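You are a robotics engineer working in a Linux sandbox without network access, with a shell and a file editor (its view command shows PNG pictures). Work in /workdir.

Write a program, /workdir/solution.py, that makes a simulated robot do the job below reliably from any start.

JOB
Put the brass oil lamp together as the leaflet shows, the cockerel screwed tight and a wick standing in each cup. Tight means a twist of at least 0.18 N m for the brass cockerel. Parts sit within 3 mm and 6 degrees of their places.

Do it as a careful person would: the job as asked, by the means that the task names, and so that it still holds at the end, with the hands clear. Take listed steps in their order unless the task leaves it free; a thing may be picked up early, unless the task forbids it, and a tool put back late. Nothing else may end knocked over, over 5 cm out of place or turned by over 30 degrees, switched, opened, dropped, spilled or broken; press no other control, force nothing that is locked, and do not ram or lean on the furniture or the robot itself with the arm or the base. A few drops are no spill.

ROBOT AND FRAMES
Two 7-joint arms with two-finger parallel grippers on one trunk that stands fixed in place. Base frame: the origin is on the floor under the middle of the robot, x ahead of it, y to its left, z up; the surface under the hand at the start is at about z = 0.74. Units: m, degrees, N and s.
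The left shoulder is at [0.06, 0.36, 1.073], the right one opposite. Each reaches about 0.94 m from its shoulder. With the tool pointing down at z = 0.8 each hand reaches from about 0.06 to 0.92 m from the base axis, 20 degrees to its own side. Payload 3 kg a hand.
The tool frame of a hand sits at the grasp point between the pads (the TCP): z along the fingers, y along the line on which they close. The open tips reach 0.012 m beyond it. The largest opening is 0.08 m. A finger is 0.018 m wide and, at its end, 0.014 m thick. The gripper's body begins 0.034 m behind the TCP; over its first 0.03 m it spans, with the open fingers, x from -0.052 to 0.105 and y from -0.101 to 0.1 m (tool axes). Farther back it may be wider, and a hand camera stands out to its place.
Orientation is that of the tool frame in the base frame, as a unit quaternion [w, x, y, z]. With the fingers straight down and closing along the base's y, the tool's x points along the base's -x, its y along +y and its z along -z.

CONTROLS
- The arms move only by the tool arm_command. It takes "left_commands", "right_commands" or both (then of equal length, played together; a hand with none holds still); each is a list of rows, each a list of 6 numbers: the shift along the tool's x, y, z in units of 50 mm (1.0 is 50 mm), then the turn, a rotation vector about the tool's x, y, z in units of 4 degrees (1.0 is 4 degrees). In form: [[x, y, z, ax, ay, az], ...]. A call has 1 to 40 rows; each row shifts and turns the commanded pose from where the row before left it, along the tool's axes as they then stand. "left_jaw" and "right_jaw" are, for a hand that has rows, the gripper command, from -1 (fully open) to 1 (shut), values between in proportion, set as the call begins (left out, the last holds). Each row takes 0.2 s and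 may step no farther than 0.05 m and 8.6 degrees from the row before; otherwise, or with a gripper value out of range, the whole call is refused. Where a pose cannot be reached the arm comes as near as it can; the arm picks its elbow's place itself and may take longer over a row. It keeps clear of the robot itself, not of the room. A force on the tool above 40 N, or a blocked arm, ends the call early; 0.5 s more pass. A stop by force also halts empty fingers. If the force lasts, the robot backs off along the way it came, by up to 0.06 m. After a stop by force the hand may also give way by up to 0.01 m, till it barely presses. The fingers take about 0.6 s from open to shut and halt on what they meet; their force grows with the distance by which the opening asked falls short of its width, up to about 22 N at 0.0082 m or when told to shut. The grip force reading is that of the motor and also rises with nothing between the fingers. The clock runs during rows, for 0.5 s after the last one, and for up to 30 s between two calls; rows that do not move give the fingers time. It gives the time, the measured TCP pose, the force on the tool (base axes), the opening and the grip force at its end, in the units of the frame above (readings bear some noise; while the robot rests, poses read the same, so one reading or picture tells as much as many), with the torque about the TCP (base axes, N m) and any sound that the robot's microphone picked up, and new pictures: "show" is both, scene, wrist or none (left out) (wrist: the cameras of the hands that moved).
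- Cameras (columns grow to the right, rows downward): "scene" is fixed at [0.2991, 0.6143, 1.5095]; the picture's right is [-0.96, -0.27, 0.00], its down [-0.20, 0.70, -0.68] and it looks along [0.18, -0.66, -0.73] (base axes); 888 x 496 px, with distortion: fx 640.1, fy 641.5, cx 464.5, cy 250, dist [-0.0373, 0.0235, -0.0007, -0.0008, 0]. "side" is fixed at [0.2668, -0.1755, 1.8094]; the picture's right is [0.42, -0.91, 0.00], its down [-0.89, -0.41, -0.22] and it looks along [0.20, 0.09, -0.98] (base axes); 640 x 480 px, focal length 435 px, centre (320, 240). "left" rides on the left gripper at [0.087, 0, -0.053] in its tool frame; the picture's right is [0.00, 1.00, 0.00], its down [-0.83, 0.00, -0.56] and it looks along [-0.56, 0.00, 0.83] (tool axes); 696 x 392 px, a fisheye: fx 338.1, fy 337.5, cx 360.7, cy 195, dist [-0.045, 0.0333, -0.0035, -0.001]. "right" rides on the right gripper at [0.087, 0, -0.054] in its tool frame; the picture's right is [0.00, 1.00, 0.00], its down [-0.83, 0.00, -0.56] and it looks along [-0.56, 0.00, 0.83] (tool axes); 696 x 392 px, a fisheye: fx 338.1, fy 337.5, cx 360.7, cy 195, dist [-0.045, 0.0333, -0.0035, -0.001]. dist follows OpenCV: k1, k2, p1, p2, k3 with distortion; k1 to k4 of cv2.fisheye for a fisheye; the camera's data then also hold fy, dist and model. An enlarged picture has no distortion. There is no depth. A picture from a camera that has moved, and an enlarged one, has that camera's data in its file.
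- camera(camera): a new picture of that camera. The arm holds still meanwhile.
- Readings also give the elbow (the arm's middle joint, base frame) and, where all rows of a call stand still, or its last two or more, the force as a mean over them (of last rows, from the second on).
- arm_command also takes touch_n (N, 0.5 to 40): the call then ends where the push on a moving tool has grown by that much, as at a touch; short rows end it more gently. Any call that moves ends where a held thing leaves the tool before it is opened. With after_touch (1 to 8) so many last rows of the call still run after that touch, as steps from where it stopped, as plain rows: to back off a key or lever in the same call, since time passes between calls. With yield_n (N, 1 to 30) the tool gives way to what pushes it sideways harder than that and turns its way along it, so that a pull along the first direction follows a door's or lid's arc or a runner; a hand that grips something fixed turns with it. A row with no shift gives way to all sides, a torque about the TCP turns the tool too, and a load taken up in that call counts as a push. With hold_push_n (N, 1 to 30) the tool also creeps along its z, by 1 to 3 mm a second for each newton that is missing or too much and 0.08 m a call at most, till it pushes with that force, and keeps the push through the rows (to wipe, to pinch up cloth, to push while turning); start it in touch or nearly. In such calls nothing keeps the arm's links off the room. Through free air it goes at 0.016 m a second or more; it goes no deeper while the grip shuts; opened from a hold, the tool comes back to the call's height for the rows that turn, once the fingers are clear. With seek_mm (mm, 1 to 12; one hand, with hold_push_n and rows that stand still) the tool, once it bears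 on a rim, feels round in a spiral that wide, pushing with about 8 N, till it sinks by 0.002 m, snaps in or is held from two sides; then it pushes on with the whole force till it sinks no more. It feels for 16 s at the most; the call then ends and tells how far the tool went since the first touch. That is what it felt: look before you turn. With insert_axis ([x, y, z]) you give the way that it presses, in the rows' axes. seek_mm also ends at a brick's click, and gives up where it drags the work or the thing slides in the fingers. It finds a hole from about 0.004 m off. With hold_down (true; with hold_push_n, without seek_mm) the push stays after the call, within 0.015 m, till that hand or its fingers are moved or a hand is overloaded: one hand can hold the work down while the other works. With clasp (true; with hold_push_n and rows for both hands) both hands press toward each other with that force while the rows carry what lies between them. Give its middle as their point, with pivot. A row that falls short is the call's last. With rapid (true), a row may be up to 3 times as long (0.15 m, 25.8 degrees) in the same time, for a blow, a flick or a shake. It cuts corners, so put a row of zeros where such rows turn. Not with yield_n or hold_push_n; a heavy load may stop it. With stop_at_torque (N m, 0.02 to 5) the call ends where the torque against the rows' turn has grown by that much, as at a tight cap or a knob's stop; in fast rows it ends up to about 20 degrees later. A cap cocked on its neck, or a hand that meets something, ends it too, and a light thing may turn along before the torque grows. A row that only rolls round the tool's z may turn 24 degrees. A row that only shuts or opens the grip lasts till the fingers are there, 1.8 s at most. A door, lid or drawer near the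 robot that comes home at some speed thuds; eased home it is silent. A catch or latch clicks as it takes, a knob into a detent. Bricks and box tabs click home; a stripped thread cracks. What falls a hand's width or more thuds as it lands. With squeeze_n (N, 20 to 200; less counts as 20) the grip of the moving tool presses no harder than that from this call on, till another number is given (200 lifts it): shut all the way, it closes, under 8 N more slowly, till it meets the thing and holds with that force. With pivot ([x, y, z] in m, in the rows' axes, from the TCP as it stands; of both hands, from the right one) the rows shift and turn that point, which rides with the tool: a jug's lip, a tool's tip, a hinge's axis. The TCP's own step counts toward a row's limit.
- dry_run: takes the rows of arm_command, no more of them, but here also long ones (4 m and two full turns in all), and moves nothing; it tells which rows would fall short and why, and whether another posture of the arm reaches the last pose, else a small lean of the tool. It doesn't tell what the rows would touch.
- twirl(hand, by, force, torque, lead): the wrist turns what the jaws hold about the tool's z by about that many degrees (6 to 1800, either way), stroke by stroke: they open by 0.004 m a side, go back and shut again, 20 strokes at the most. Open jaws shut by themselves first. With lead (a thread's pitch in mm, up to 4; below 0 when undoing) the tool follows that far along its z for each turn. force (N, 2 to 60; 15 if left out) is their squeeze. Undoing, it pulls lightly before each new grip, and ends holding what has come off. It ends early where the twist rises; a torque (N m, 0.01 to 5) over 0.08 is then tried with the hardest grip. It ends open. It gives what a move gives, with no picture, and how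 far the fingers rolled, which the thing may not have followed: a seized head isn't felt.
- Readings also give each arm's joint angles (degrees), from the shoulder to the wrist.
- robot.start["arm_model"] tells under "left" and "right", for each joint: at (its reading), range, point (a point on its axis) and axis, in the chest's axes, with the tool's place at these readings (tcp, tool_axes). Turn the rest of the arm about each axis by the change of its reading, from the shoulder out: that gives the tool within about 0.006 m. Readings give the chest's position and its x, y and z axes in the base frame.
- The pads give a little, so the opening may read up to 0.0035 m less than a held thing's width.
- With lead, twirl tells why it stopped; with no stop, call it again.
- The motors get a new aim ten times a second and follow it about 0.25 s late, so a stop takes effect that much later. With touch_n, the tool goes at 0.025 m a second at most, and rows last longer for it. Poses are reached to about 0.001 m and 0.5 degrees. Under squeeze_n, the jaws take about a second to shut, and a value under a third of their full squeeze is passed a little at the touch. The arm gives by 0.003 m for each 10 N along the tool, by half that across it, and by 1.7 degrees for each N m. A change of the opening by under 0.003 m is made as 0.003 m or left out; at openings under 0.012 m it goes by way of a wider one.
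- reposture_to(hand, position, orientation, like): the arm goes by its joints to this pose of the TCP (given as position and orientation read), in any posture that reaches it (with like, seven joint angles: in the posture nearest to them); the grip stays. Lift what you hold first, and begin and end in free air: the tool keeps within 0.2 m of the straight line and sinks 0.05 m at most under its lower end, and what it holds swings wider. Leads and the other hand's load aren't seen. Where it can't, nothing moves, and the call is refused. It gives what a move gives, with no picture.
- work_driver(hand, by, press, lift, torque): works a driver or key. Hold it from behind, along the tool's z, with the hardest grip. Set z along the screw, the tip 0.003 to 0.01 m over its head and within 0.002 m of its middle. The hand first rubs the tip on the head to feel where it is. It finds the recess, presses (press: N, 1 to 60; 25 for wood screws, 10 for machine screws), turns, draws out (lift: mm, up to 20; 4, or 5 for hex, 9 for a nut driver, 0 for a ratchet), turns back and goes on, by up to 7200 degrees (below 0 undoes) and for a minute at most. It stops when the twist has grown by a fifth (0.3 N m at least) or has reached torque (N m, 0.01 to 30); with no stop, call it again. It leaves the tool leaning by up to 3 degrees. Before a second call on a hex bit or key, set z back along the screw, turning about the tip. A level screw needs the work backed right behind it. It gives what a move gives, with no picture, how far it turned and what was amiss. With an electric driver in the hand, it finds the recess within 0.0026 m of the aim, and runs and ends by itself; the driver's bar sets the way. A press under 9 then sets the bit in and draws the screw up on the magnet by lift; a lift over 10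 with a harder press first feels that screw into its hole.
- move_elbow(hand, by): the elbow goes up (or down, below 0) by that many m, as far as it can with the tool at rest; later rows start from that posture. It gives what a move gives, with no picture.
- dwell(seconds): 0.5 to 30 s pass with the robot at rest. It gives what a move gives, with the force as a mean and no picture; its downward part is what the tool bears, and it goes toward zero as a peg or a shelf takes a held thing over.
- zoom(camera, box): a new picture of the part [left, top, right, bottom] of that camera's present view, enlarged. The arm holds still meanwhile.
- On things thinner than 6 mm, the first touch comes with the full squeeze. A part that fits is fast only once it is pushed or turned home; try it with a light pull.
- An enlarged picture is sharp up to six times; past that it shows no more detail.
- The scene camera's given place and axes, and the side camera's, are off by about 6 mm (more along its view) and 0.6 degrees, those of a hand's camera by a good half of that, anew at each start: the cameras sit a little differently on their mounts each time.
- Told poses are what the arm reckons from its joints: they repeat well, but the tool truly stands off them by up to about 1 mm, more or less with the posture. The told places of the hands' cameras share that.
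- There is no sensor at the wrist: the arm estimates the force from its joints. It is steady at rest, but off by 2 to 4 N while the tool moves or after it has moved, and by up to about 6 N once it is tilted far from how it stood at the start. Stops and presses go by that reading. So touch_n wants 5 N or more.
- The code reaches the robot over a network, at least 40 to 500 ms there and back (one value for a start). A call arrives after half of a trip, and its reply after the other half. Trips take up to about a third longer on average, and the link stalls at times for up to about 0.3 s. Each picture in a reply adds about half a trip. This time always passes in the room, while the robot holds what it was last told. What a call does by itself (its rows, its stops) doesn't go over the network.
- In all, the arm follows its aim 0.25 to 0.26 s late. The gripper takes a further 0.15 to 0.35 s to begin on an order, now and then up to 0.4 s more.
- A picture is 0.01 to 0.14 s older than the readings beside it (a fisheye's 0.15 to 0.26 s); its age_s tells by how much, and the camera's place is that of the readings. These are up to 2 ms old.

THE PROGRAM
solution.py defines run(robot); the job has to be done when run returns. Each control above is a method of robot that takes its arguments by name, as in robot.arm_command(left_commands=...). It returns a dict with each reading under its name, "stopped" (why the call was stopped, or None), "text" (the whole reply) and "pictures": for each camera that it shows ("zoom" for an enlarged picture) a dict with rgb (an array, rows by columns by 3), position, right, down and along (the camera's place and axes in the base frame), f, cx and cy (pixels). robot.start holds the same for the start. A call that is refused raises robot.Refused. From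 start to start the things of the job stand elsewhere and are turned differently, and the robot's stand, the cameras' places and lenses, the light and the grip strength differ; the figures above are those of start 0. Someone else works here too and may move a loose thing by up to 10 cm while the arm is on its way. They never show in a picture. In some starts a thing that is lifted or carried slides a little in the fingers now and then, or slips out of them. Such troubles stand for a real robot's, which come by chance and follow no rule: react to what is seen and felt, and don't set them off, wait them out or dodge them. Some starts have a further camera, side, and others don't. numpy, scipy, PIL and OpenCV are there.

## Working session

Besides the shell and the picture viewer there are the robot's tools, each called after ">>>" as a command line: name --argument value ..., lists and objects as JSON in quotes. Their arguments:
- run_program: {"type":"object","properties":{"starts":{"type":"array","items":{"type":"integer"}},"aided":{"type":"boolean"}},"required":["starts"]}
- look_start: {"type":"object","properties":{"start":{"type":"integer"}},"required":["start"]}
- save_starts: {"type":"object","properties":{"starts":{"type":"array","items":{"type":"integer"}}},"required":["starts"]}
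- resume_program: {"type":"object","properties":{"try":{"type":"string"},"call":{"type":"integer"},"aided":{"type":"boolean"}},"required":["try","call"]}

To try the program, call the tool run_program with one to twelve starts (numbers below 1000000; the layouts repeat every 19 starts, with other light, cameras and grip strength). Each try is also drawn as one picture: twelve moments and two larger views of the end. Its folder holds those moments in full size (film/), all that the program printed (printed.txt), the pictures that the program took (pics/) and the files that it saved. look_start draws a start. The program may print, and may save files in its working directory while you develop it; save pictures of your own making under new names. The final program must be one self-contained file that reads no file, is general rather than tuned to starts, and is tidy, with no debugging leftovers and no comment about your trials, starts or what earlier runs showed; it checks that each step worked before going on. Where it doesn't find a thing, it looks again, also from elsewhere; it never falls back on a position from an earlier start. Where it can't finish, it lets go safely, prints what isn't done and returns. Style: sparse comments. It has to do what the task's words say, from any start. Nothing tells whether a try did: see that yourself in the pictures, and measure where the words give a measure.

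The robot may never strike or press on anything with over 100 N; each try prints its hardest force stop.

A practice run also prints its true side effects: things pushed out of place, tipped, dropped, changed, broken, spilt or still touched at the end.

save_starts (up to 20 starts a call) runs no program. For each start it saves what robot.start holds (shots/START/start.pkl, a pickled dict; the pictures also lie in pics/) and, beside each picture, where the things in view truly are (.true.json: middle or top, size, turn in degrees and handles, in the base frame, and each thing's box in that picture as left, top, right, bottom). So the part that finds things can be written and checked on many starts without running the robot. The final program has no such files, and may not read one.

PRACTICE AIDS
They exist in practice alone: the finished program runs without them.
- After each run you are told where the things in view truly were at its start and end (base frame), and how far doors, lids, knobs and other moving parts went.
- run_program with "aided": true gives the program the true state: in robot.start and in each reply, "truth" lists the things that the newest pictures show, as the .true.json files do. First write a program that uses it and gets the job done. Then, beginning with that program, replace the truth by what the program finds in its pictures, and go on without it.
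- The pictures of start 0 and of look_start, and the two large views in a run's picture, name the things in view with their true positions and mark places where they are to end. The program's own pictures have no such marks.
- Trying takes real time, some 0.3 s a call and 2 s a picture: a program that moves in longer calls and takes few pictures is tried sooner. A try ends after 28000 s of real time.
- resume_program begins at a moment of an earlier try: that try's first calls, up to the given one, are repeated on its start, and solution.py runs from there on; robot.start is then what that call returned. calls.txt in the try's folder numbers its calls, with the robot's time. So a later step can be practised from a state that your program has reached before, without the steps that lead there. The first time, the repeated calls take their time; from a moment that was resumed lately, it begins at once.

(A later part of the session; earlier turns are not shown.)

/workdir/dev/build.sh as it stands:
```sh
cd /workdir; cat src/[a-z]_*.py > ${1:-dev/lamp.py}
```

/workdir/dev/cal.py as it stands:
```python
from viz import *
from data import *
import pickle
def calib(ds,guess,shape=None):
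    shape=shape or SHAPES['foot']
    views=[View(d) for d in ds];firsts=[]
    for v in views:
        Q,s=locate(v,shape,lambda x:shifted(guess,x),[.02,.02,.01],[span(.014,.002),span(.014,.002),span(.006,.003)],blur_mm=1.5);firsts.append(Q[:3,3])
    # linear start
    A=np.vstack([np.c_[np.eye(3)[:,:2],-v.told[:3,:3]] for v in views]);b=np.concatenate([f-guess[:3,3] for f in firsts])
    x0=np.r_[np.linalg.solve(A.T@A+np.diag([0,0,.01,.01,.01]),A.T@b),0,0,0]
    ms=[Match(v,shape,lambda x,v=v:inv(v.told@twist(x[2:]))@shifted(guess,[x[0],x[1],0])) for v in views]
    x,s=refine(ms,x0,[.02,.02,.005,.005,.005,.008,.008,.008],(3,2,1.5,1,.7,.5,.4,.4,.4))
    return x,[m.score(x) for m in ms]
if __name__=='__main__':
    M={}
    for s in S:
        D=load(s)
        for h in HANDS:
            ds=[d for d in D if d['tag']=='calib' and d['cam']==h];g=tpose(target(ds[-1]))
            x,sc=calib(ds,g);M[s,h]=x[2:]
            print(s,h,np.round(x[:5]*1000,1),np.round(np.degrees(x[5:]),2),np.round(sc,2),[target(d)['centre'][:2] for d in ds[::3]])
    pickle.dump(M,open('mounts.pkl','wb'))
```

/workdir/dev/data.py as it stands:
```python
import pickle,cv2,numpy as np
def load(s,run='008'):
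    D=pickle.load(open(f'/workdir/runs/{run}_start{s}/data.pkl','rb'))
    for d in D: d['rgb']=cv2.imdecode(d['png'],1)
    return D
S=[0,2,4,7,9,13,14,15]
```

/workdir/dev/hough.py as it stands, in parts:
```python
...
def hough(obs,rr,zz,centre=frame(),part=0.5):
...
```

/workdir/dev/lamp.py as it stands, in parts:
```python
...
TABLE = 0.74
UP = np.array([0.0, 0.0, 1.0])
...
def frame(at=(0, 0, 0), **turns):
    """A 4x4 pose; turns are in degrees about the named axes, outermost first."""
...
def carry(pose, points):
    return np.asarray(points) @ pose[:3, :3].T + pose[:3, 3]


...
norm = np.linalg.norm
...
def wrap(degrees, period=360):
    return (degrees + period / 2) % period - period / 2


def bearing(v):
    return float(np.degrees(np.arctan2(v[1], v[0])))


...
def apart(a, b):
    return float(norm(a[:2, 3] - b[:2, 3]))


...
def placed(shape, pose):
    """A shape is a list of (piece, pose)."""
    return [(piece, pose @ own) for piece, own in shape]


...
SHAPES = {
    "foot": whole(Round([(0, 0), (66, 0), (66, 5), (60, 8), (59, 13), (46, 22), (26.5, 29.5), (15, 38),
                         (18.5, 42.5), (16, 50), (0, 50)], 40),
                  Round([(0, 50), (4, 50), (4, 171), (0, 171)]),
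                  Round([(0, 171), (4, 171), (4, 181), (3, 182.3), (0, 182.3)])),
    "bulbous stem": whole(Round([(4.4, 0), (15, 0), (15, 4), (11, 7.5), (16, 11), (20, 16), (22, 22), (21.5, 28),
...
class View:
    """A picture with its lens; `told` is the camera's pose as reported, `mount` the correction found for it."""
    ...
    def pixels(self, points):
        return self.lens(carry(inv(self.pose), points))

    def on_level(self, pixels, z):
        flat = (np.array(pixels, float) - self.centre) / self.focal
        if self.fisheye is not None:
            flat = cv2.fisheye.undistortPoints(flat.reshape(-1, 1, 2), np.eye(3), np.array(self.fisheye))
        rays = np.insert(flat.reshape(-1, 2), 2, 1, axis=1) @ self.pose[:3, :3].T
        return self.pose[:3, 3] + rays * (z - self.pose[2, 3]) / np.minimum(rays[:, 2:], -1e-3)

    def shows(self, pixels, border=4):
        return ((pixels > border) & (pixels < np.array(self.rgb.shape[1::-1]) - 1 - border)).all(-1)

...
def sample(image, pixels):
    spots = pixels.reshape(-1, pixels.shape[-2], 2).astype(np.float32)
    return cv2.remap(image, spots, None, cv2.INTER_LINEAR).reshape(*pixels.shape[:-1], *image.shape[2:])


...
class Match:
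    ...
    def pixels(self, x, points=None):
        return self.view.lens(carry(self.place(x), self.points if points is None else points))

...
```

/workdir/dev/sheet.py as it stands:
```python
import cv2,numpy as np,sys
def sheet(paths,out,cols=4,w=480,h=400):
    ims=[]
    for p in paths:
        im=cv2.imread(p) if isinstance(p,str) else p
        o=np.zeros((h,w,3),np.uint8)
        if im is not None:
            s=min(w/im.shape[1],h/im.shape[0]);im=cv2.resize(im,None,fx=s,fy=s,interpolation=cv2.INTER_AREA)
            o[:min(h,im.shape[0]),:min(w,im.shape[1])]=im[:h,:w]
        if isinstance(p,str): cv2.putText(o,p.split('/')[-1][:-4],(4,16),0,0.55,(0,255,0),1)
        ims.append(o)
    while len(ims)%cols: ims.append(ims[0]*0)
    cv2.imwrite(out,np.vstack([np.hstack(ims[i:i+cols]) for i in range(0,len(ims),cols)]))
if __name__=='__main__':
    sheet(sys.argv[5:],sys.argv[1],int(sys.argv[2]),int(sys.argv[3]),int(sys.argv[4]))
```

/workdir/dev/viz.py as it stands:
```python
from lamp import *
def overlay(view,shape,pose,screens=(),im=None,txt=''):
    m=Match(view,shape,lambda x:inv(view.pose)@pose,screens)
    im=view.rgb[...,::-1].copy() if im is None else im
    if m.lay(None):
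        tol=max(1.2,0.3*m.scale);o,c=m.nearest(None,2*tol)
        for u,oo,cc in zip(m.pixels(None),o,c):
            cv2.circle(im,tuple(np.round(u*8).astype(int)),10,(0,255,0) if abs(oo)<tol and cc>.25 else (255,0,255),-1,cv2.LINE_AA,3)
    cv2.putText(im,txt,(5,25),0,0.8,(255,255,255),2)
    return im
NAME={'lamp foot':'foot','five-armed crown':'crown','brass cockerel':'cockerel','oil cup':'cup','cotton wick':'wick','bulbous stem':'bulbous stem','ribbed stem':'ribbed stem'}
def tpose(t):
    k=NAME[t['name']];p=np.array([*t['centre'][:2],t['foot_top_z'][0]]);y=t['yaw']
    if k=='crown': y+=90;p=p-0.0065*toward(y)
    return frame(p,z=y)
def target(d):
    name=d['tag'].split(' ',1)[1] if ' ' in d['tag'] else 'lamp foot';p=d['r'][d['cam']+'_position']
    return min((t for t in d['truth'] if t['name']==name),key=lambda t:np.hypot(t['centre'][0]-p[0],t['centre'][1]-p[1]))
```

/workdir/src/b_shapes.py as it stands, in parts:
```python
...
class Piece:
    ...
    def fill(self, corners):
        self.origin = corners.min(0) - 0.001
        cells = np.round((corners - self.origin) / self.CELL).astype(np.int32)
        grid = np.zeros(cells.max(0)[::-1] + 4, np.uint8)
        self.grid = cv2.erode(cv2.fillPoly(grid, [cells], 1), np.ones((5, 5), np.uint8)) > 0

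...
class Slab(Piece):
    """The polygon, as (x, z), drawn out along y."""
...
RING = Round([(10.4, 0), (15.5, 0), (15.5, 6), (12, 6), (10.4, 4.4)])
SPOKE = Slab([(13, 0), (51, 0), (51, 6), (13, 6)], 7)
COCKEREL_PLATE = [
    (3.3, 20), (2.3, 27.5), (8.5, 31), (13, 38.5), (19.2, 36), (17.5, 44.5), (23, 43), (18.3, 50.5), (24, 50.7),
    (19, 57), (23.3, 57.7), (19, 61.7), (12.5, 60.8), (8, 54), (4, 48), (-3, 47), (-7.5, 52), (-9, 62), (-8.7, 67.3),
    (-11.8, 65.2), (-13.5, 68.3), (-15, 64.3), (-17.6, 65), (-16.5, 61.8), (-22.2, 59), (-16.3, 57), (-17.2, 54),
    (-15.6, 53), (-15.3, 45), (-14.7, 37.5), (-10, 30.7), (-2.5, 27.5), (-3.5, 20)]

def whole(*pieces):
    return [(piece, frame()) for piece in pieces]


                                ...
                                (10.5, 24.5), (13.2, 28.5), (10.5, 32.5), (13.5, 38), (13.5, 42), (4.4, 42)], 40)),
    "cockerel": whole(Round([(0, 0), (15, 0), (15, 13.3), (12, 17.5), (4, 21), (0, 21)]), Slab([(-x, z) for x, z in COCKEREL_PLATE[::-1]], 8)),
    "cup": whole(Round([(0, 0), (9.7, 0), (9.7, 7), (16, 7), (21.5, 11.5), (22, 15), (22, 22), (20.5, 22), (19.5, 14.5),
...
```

View /workdir/dev/a.jpg

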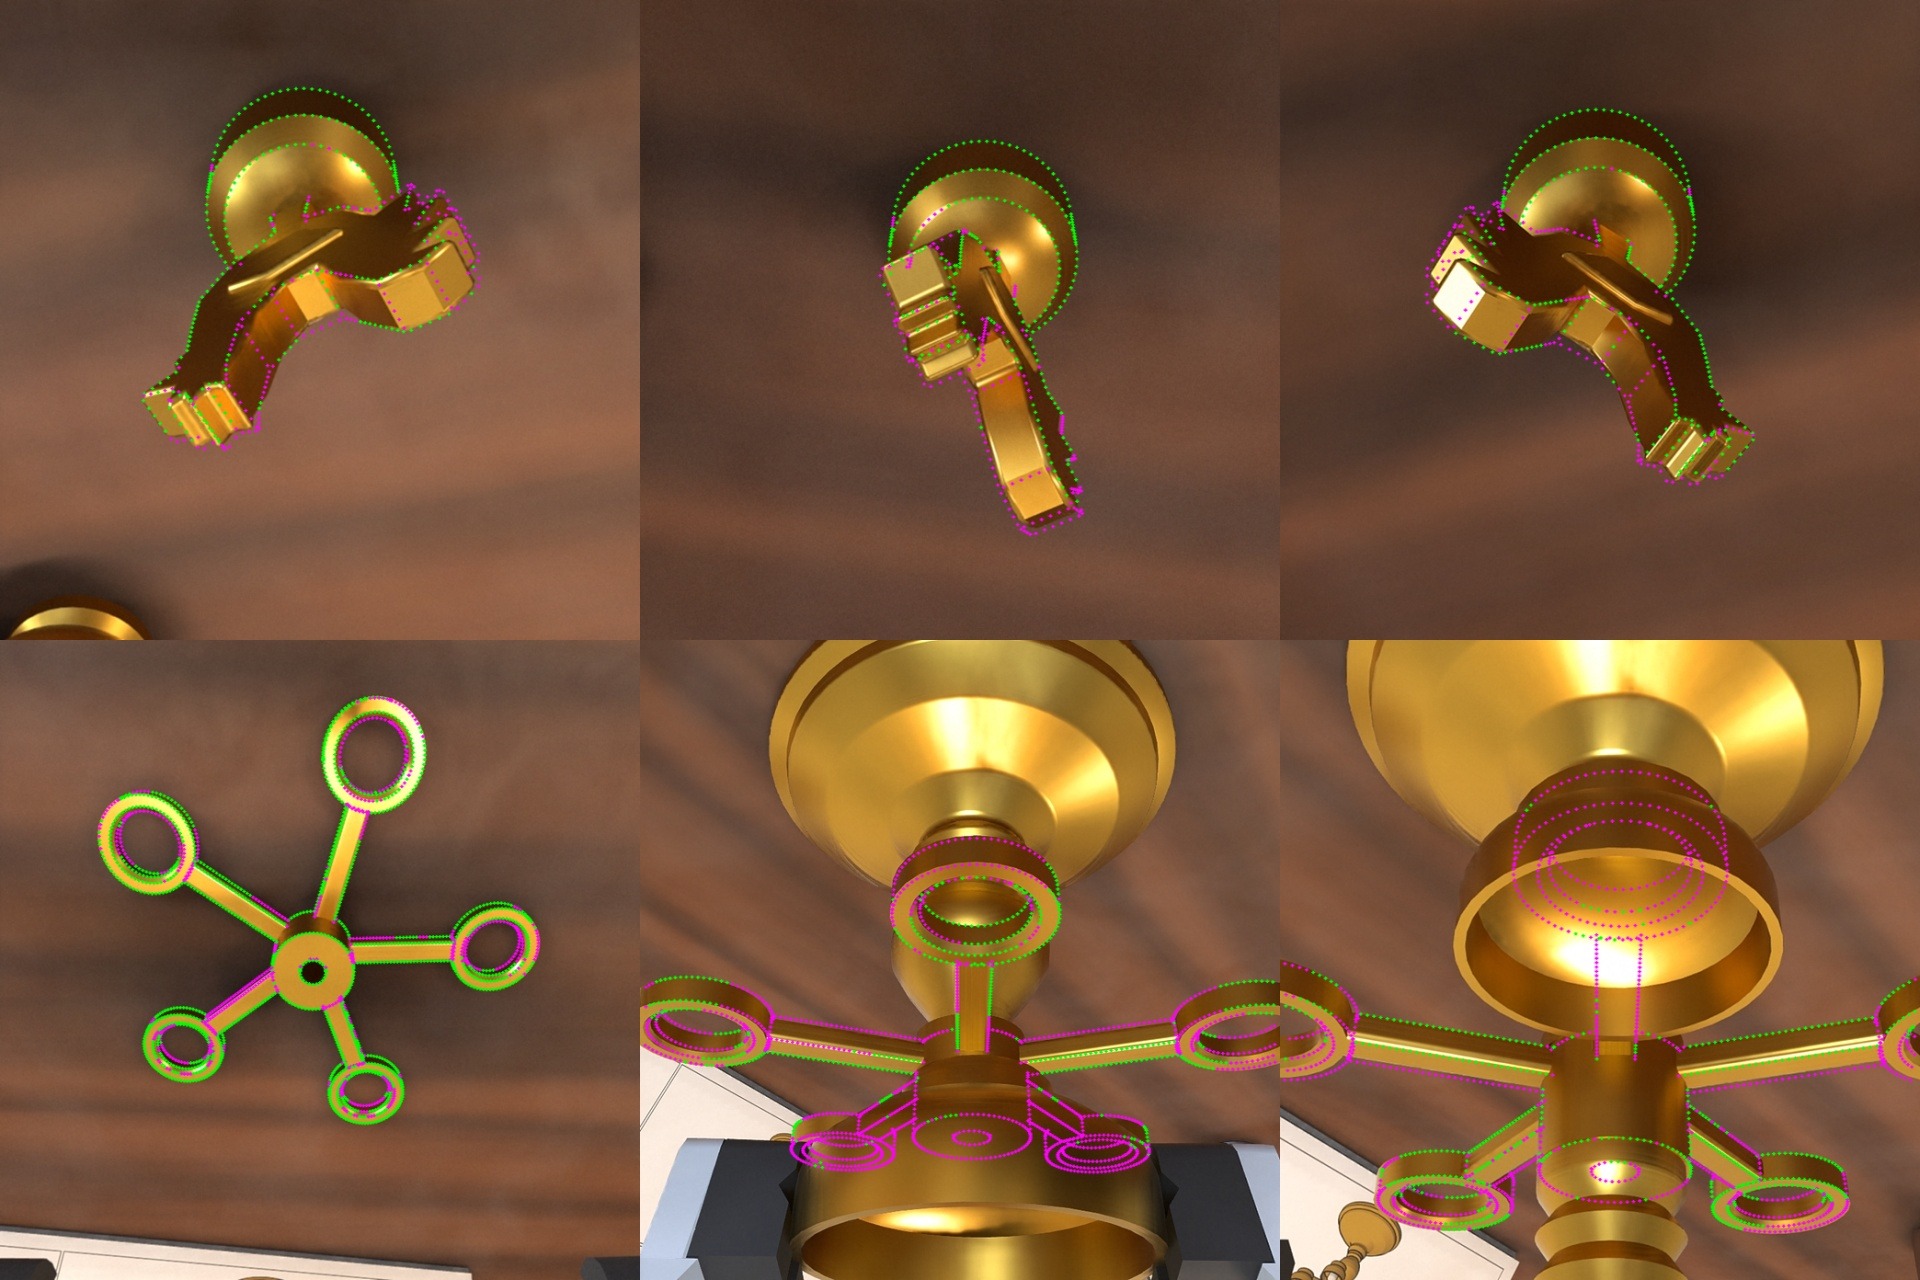

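```bash
cd /workdir; python3 - <<'E'
s=open('src/b_shapes.py').read()
s=s.replace("[(13, 0), (51, 0), (51, 6), (13, 6)]","[(13, 1), (51, 1), (51, 5), (13, 5)]")
i=s.index("COCKEREL_PLATE = [");j=s.index("def whole")
P=[(3.3, 20), (2.3, 27.5), (8.5, 31), (13, 38.5), (18.7, 36.5), (17.3, 44.5), (22.3, 43.3), (18.3, 50.5), (23.2, 50.8),
    (19, 57), (22.6, 57.8), (18.6, 61.3), (12.5, 60.4), (8, 53.5), (4.5, 47.5), (-2, 46.3), (-6, 50.5), (-8.8, 61.5), (-9, 66.6),
    (-11.8, 65.2), (-13.5, 67.8), (-15, 64.3), (-17.3, 64.6), (-16.5, 61.8), (-21.5, 59), (-16.3, 57), (-17, 54),
    (-15.6, 53), (-15.3, 45), (-14.7, 37.5), (-10, 30.7), (-2.5, 27.5), (-3.5, 20)]
import textwrap
P=[(-x,z) for x,z in P[::-1]]
txt=textwrap.fill(' '.join(f'({x:g},_{z:g}),' for x,z in P)[:-1]+']',116,initial_indent='    ',subsequent_indent='    ').replace('_',' ')
s=s[:i]+"COCKEREL_PLATE = [\n"+txt+"\n\n\n"+s[j:]
s=s.replace("Slab([(-x, z) for x, z in COCKEREL_PLATE[::-1]], 8)","Slab(COCKEREL_PLATE, 8)")
open('src/b_shapes.py','w').write(s)
E
sh dev/build.sh; cd dev; python3 - <<'E'
from viz import *
from data import *
from sheet import sheet
ims=[]
for s,i in ((0,0),(2,4),(14,2),(9,1)):
    d=[d for d in load(s) if d['tag']=='survey'][i];v=View(d)
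    g=np.stack(np.meshgrid(np.arange(.42,.75,.01),np.arange(-.3,.3,.01),[TABLE]),-1).reshape(-1,3);u=v.pixels(g);u=u[v.shows(u)]
    L=np.log(cv2.GaussianBlur(v.rgb.astype(np.float32),(0,0),.7)+6);F=np.dstack([L[...,1]-L[...,2],L[...,0]-L[...,1],L[...,1]])
    m=np.median(sample(F,u),0);print(m);F-=m
    cm=lambda a:cv2.applyColorMap(np.clip(128+a*128,0,255).astype(np.uint8),cv2.COLORMAP_TURBO)
    ims+=[v.rgb[...,::-1],cm(F[...,0]),cm(F[...,1]*2)]
sheet(ims,'a.jpg',3,660,372)
E
```

```text
[0.22161792 0.3190091  4.5364695 ]
[0.20860273 0.3470537  4.1976686 ]
[0.27067286 0.38176772 4.321273  ]
[0.22200355 0.31993675 4.2292166 ]
```

View /workdir/dev/a.jpg

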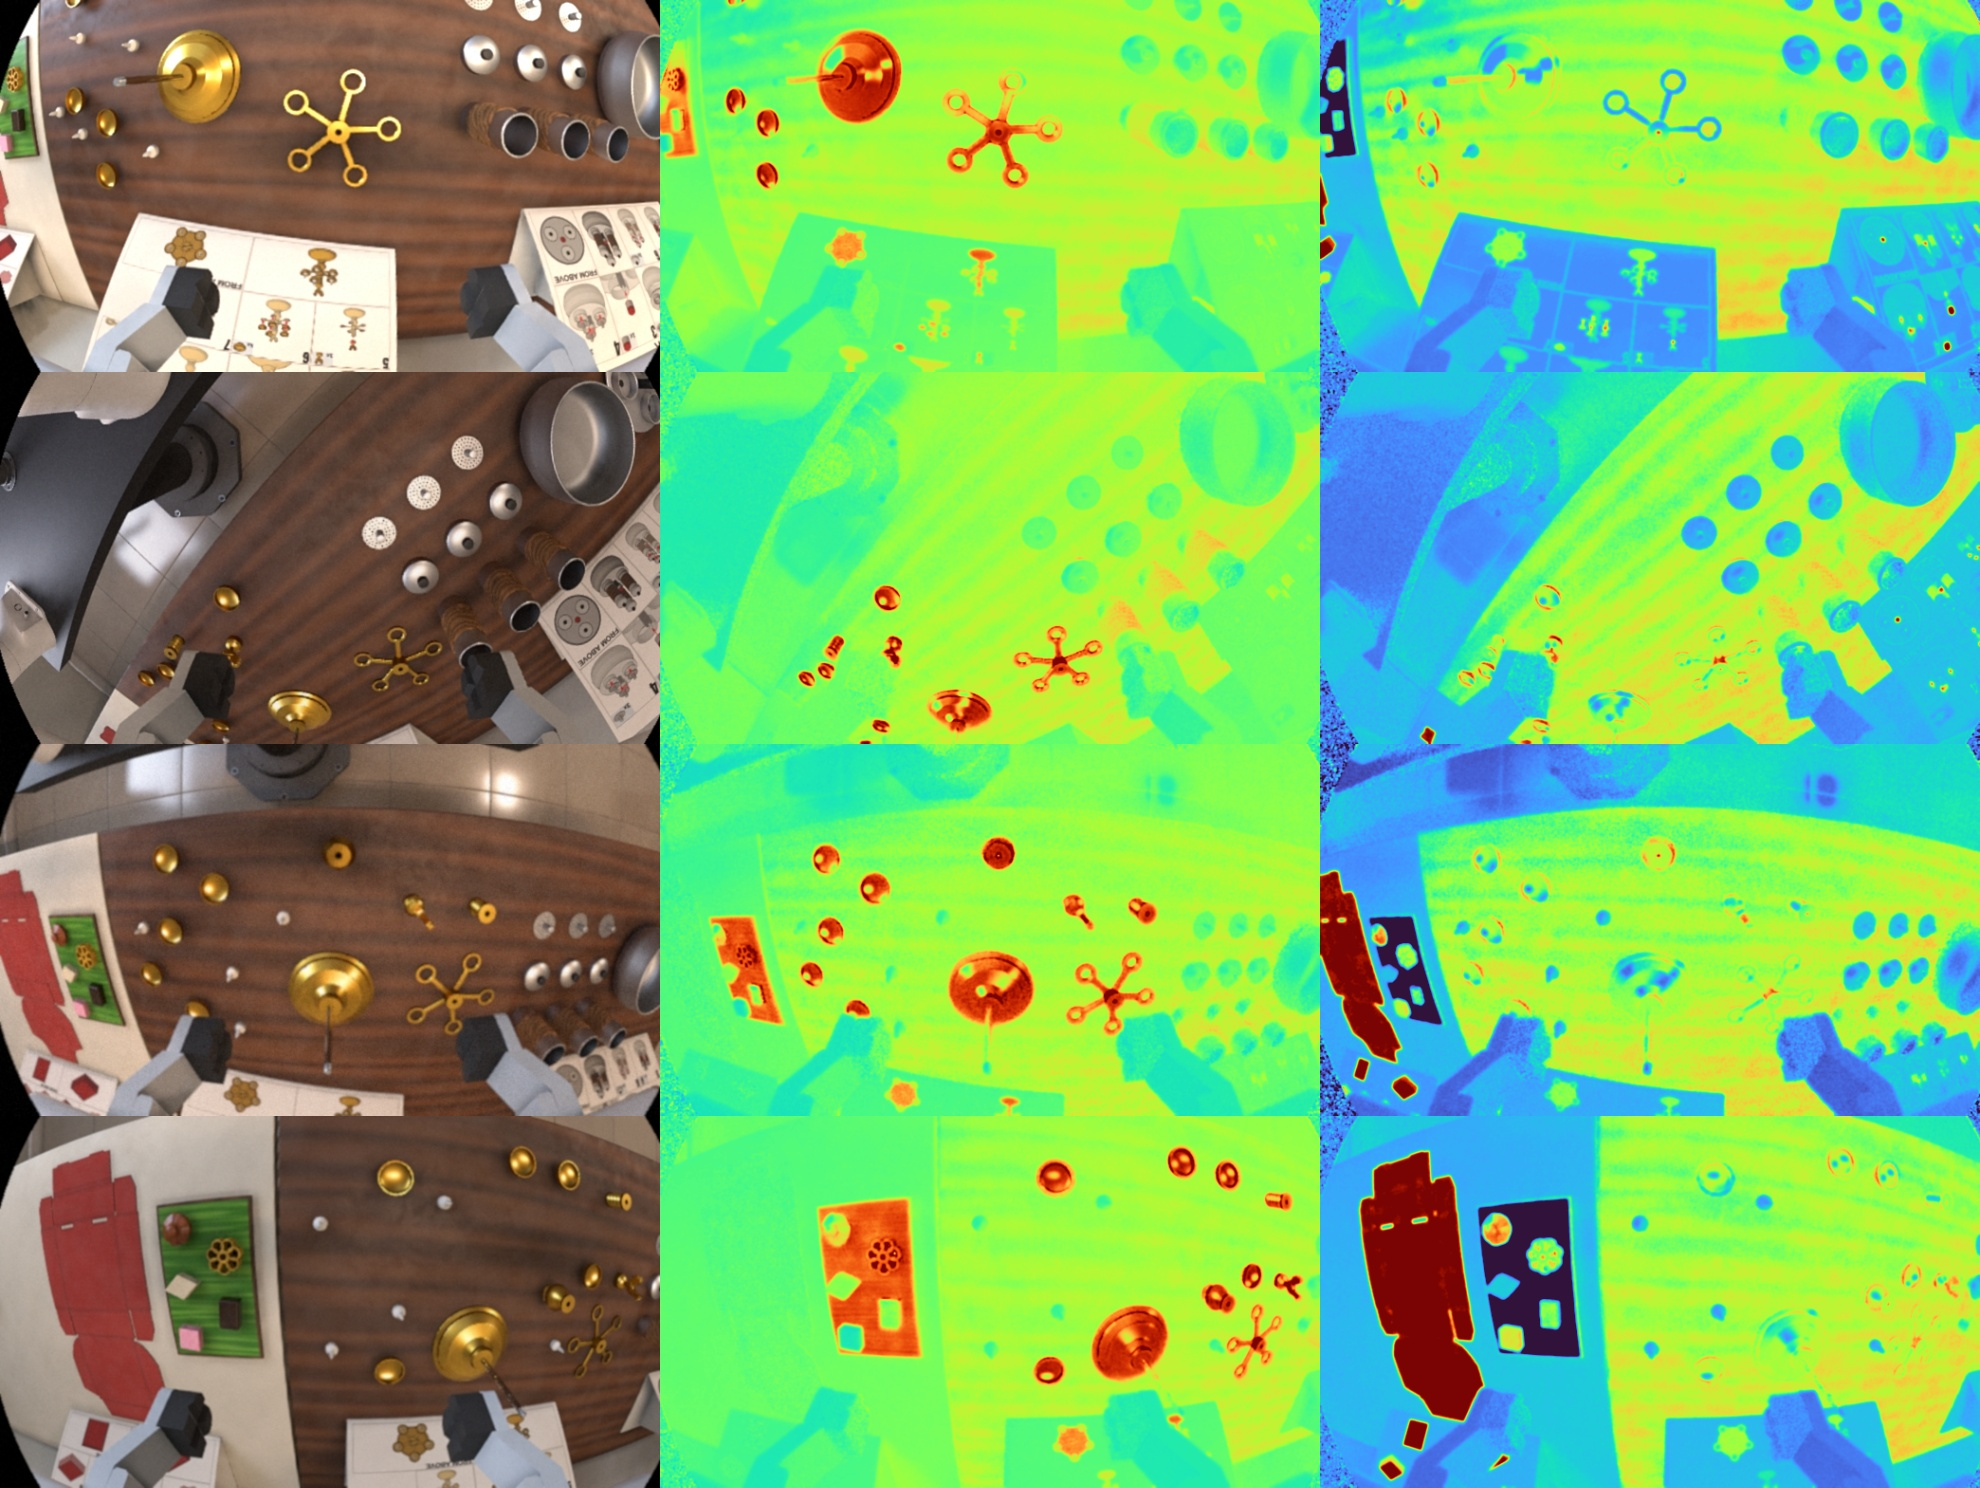

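```bash
cd /workdir
cat > src/d_survey.py <<'E'
# ---------------------------------------------------------------- survey

@dataclass(eq=False)
class Part:
    kind: str
    pose: np.ndarray
    strength: float = 0.0

    @property
    def shape(self):
        return placed(SHAPES[self.kind], self.pose)


COUNT = {"foot": 1, "bulbous stem": 1, "crown": 1, "ribbed stem": 1, "cockerel": 1, "cup": 5, "wick": 5}
RADIUS = {"foot": 0.066, "bulbous stem": 0.022, "crown": 0.082, "ribbed stem": 0.0135, "cockerel": 0.024,
          "cup": 0.022, "wick": 0.009}
HEIGHT = {"foot": 0.182, "bulbous stem": 0.056, "crown": 0.022, "ribbed stem": 0.042, "cockerel": 0.068,
          "cup": 0.022, "wick": 0.034}
HEADINGS = {"crown": range(0, 72, 6), "cockerel": range(0, 360, 20)}


def disc(radius):
    return cv2.getStructuringElement(cv2.MORPH_ELLIPSE, (2 * radius + 1,) * 2)


def corners_of(shape):
    return np.vstack([carry(pose, facet) for piece, pose in shape for facet in piece.facets])


def silhouette(view, shape, border=6):
    """The shape's mask in the picture and the pixel at which that mask begins."""
    sizes = np.cumsum([len(facet) for piece, _ in shape for facet in piece.facets])
    pixels = np.clip(view.pixels(corners_of(shape)), -300, 1000)
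    origin = np.floor(pixels.min(0)).astype(int) - border
    mask = np.zeros((pixels.max(0) - origin + border + 1).astype(int)[::-1], np.uint8)
    for facet in np.split(np.round((pixels - origin) * 8).astype(np.int32), sizes[:-1]):
        cv2.fillConvexPoly(mask, cv2.convexHull(facet), 1, shift=3)
    return mask, origin


def window(image, origin, size):
    shift = np.float32([[1, 0, -origin[0]], [0, 1, -origin[1]]])
    return cv2.warpAffine(image, shift, (int(size[0]), int(size[1])), flags=cv2.INTER_NEAREST)


def painted(view, shape):
    mask, origin = silhouette(view, shape)
    return window(mask, -origin, view.rgb.shape[1::-1])


class Overview:
    """A wide picture sorted into table wood, brass and white; `blind` is where the known shapes stand in the way."""

    def __init__(self, view, known=()):
        self.view = view
        self.blind = np.zeros(view.rgb.shape[:2], np.uint8)
        for shape in known:
            self.blind |= cv2.dilate(painted(view, shape), disc(5))
        logs = np.log(cv2.GaussianBlur(view.rgb.astype(np.float32), (0, 0), 0.7) + 6)
        tones = np.dstack([logs[..., 1] - logs[..., 2], logs[..., 0] - logs[..., 1], logs[..., 1]])
        brown = (tones[..., 0] > 0.05) & (tones[..., 0] < 0.45) & (tones[..., 1] > 0.2) & (tones[..., 1] < 0.6)
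        yellow, red, bright = np.moveaxis(tones - np.median(tones[brown] if brown.any() else tones[0], 0), 2, 0)
        brass = ((yellow > 0.4) & (red > -0.45)) | ((yellow > -0.02) & (view.rgb[..., 0] > 240) & (red < 0))
        brass = cv2.morphologyEx(brass.astype(np.uint8), cv2.MORPH_CLOSE, disc(1))
        self.brass = ndimage.binary_fill_holes(brass).astype(np.uint8) & ~self.blind
        self.white = ((bright > 0.42) & (red < -0.13) & (yellow < 0.05)).astype(np.uint8) & ~self.brass & ~self.blind
        yellow, red = (cv2.GaussianBlur(tone, (0, 0), 1.2) for tone in (yellow, red))
        self.wood = ((np.abs(yellow) < 0.3) & (red > -0.16) & (red < 0.3) & (bright < 0.6)).astype(np.uint8)
        self.wood &= ~self.blind

    def sightings(self, kinds):
        for mask, sought in ((self.brass, set(kinds) - {"wick"}), (self.white, set(kinds) & {"wick"})):
            _, _, boxes, middles = cv2.connectedComponentsWithStats(mask)
            for box, middle in zip(boxes[1:], middles[1:]):
                spot = self.view.on_level(middle, TABLE + 0.015)[0]
                if box[4] >= 25 and 0.2 < spot[0] < 1.05 and abs(spot[1]) < 0.6:
                    for kind in sought:
                        yield from self.fits(kind, mask, box, spot)

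    def fits(self, kind, mask, box, spot):
        found = []
        for heading in HEADINGS.get(kind, [0]):
            pose = frame((*spot[:2], TABLE), z=heading)
            inside, origin = silhouette(self.view, placed(SHAPES[kind][:1 if kind == "foot" else None], pose))
            if not 0.5 < box[4] / inside.sum() < 8:
                return []
            around = cv2.dilate(inside, disc(4)) - cv2.dilate(inside, disc(1))
            corner, size = box[:2] - 14, np.maximum(box[2:4] + 28, np.array(inside.shape[::-1]) + 14)
            score = -1 + sum(cv2.matchTemplate(window(image, corner, size).astype(np.float32),
                                               stencil.astype(np.float32) / stencil.sum(), cv2.TM_CCORR)
                             for image, stencil in ((mask, inside), (self.wood, around)))
            for peak in np.argwhere((score == cv2.dilate(score, disc(5))) & (score > 0.35))[:8]:
                pixel = self.view.pixels(pose[:3, 3] + 0.015 * UP) + corner + peak[::-1] - origin
                at = self.view.on_level(pixel, TABLE + 0.015)[0]
                found.append(Part(kind, frame((*at[:2], TABLE), z=heading), float(score[tuple(peak)])))
        return strongest(found, lambda a, b: apart(a.pose, b.pose) < 0.015)


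def strongest(parts, clash):
    kept = []
    for part in sorted(parts, key=lambda p: -p.strength):
        if not any(clash(part, other) for other in kept):
            kept.append(part)
    return kept


def find_parts(overviews, kinds):
    """The parts on the table that the pictures agree on best, strongest first."""
    seen = [list(overview.sightings(kinds)) for overview in overviews]
    found = []
    for part in itertools.chain(*seen):
        alike = [max((p for p in sightings if p.kind == part.kind and apart(p.pose, part.pose) < 0.016),
                     key=lambda p: p.strength, default=None) for sightings in seen]
        alike = [p for p in alike if p]
        weights = np.array([(p.strength - 0.3) ** 3 for p in alike])
        pose = alike[np.argmax(weights)].pose.copy()
        pose[:3, 3] = np.average([p.pose[:3, 3] for p in alike], 0, weights)
        found.append(Part(part.kind, pose, weights.sum()))
    return strongest(found, lambda a, b: apart(a.pose, b.pose) < 0.8 * (RADIUS[a.kind] + RADIUS[b.kind]))


class Surroundings:
    """Heights of everything but the lamp's parts, from where the pictures do not show bare table."""
    CELL, CORNER, SIZE = 0.005, np.array([0.1, -0.75, TABLE]), (210, 300)
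    LEVELS = np.arange(0, 0.27, 0.02)

    def __init__(self, overviews, parts):
        ground = np.insert(np.moveaxis(np.indices(self.SIZE), 0, 2), 2, 0, axis=2) * self.CELL + self.CORNER
        cells = ground + self.LEVELS[:, None, None, None] * UP
        wood, other = [], []
        for overview in overviews:
            pixels = overview.view.pixels(cells)
            bare = cv2.morphologyEx(overview.wood, cv2.MORPH_OPEN, disc(3))
            own = cv2.dilate(overview.brass | overview.blind, disc(3)) | (overview.view.rgb.max(2) < 8)
            wood.append(sample(bare, pixels) > 0)
            other.append(sample(1 - (bare | own), pixels) > 0)
        empty = np.any(wood, 0)
        self.table = empty[0] | np.any([norm(ground - p.pose[:3, 3], axis=2) < RADIUS[p.kind] + 0.012
                                        for p in parts], 0)
        front = np.percentile(self.table.argmax(0)[self.table.any(0)], 70)
        footprint = ~self.table & np.any(other, 0)[0] & (np.arange(self.SIZE[0]) > front + 3)[:, None]
        solid = footprint & np.logical_and.accumulate(~empty)
        hiding = 0
        for overview, seen in zip(overviews, other):
            eye = overview.view.pose[:3, 3]
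            behind = eye + (cells - eye) * ((TABLE - eye[2]) / np.minimum(cells[..., 2:] - eye[2], -0.01))
            hiding = hiding + (seen & (sample(empty[0].astype(np.uint8), self.cell_of(behind)[..., 1::-1]) > 0))
        solid |= (hiding >= 3) & ~empty & (self.LEVELS < 0.15)[:, None, None]
        solid = ndimage.binary_opening(solid, np.ones((1, 3, 3)))
        self.heights = (solid * (self.LEVELS + 0.015)[:, None, None]).max(0)
        filled = self.heights[..., None] > np.arange(80) * self.CELL
        self.distances = ndimage.distance_transform_edt(~filled).astype(np.float32) * self.CELL - 0.003

    def cell_of(self, points):
        return (points - self.CORNER) / self.CELL

    def distance(self, points):
        return ndimage.map_coordinates(self.distances, np.moveaxis(self.cell_of(points), -1, 0), order=1, mode="nearest")

    def on_table(self, point, radius):
        row, col = np.round(self.cell_of(point)[:2]).astype(int)
        half = int(radius / self.CELL) + 1
        return window(self.table.astype(np.uint8), (col - half, row - half), (2 * half + 1,) * 2)[disc(half) > 0].all()


E
cat > src/e_hand.py <<'E'
# ---------------------------------------------------------------- the hand

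def block(x, y, z):
    piece = Slab([(x[0], z[0]), (x[1], z[0]), (x[1], z[1]), (x[0], z[1])], y[1] - y[0])
    return piece, frame((0, (y[0] + y[1]) / 2000, 0))


FINGER = [block((-9, 9), (0, 14.5), (-6, 12)), block((-10, 10), (6, 20), (-15, -6)), block((-11, 11), (11, 27), (-34, -15))]
PALM = [block((-20, 20), (-101, 101), (-44, -34))]


def fingers(gap):
    """What the hand's own camera sees of it."""
    one = placed(FINGER, frame((0, gap / 2, 0)))
    return one + placed(one, frame(z=180))


E
sh dev/build.sh; cd dev; cat > tsurv.py <<'E'
from viz import *
from data import *
import pickle,time,sys
from sheet import sheet
M=pickle.load(open('mounts.pkl','rb'))
def tool(r,h):
    q=r[h+'_orientation'];T=frame(r[h+'_position']);T[:3,:3]=Rotation.from_quat([*q[1:],q[0]]).as_matrix();return T
def overviews(s,cal=True,n=8):
    D=[d for d in load(s) if d['tag']=='survey'][:n]
    T={}
    for d in D:
        for t in d['truth']: T[t['name'],tuple(t['centre'])]=t
    return [Overview(View(d,M[s,d['cam']] if cal else None),[placed(fingers(.08)+PALM,tool(d['r'],d['cam']))]) for d in D],[t for t in T.values() if t['name'] in NAME]
if __name__=='__main__':
  ims=[]
  for s in S:
    t0=time.time();O,T=overviews(s,False);F=find_parts(O,COUNT);t1=time.time()
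    good=[];out=[]
    for p in F:
        t=min(T,key=lambda t:apart(tpose(t),p.pose));ok=NAME[t['name']]==p.kind and apart(tpose(t),p.pose)<.012
        out.append(f"{'' if ok else '!!'}{p.kind[:3]}:{p.strength:.2f}/{apart(tpose(t),p.pose)*1000:.0f}"+(f"/y{wrap(bearing(p.pose[:,0])-bearing(tpose(t)[:,0]),72 if p.kind=='crown' else 360):.0f}" if p.kind in HEADINGS else ''))
        if ok:good.append(p)
    print(s,len(good),len(T),' '.join(out),round(t1-t0,1))
    O,T=overviews(s);t1=time.time();W=Surroundings(O,good);print(round(time.time()-t1,1))
    im=cv2.applyColorMap((W.heights*900).astype(np.uint8),cv2.COLORMAP_JET);im[W.heights==0]=0;im[(W.heights==0)&W.table]=(60,70,90)
    im=cv2.resize(im,None,fx=2,fy=2,interpolation=cv2.INTER_NEAREST)
    for p in good: cv2.circle(im,tuple((W.cell_of(p.pose[:3,3])[1::-1]*2).astype(int)),int(RADIUS[p.kind]*400),(255,255,255))
    ims.append(im[::-1,::-1].copy())
  sheet(ims,'a.jpg',3,600,420)
E
python3 tsurv.py
```

```text
Traceback (most recent call last):
  File "/workdir/dev/tsurv.py", line 17, in <module>
    t0=time.time();O,T=overviews(s,False);F=find_parts(O,COUNT);t1=time.time()
                                            ~~~~~~~~~~^^^^^^^^^
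  File "/workdir/dev/lamp.py", line 483, in find_parts
    seen = [list(overview.sightings(kinds)) for overview in overviews]
            ~~~~^^^^^^^^^^^^^^^^^^^^^^^^^^^
  File "/workdir/dev/lamp.py", line 452, in sightings
    yield from self.fits(kind, mask, box, spot)
               ~~~~~~~~~^^^^^^^^^^^^^^^^^^^^^^^
  File "/workdir/dev/lamp.py", line 463, in fits
    score = -1 + sum(cv2.matchTemplate(window(image, corner, size).astype(np.float32),
                 ~~~^^^^^^^^^^^^^^^^^^^^^^^^^^^^^^^^^^^^^^^^^^^^^^^^^^^^^^^^^^^^^^^^^^
  File "/workdir/dev/lamp.py", line 463, in <genexpr>
    score = -1 + sum(cv2.matchTemplate(window(image, corner, size).astype(np.float32),
                     ~~~~~~~~~~~~~~~~~^^^^^^^^^^^^^^^^^^^^^^^^^^^^^^^^^^^^^^^^^^^^^^^^
cv2.error: OpenCV(4.12.0) /io/opencv/modules/imgproc/src/templmatch.cpp:1168: error: (-215:Assertion failed) (depth == CV_8U || depth == CV_32F) && type == _templ.type() && _img.dims() <= 2 in function 'matchTemplate'
```

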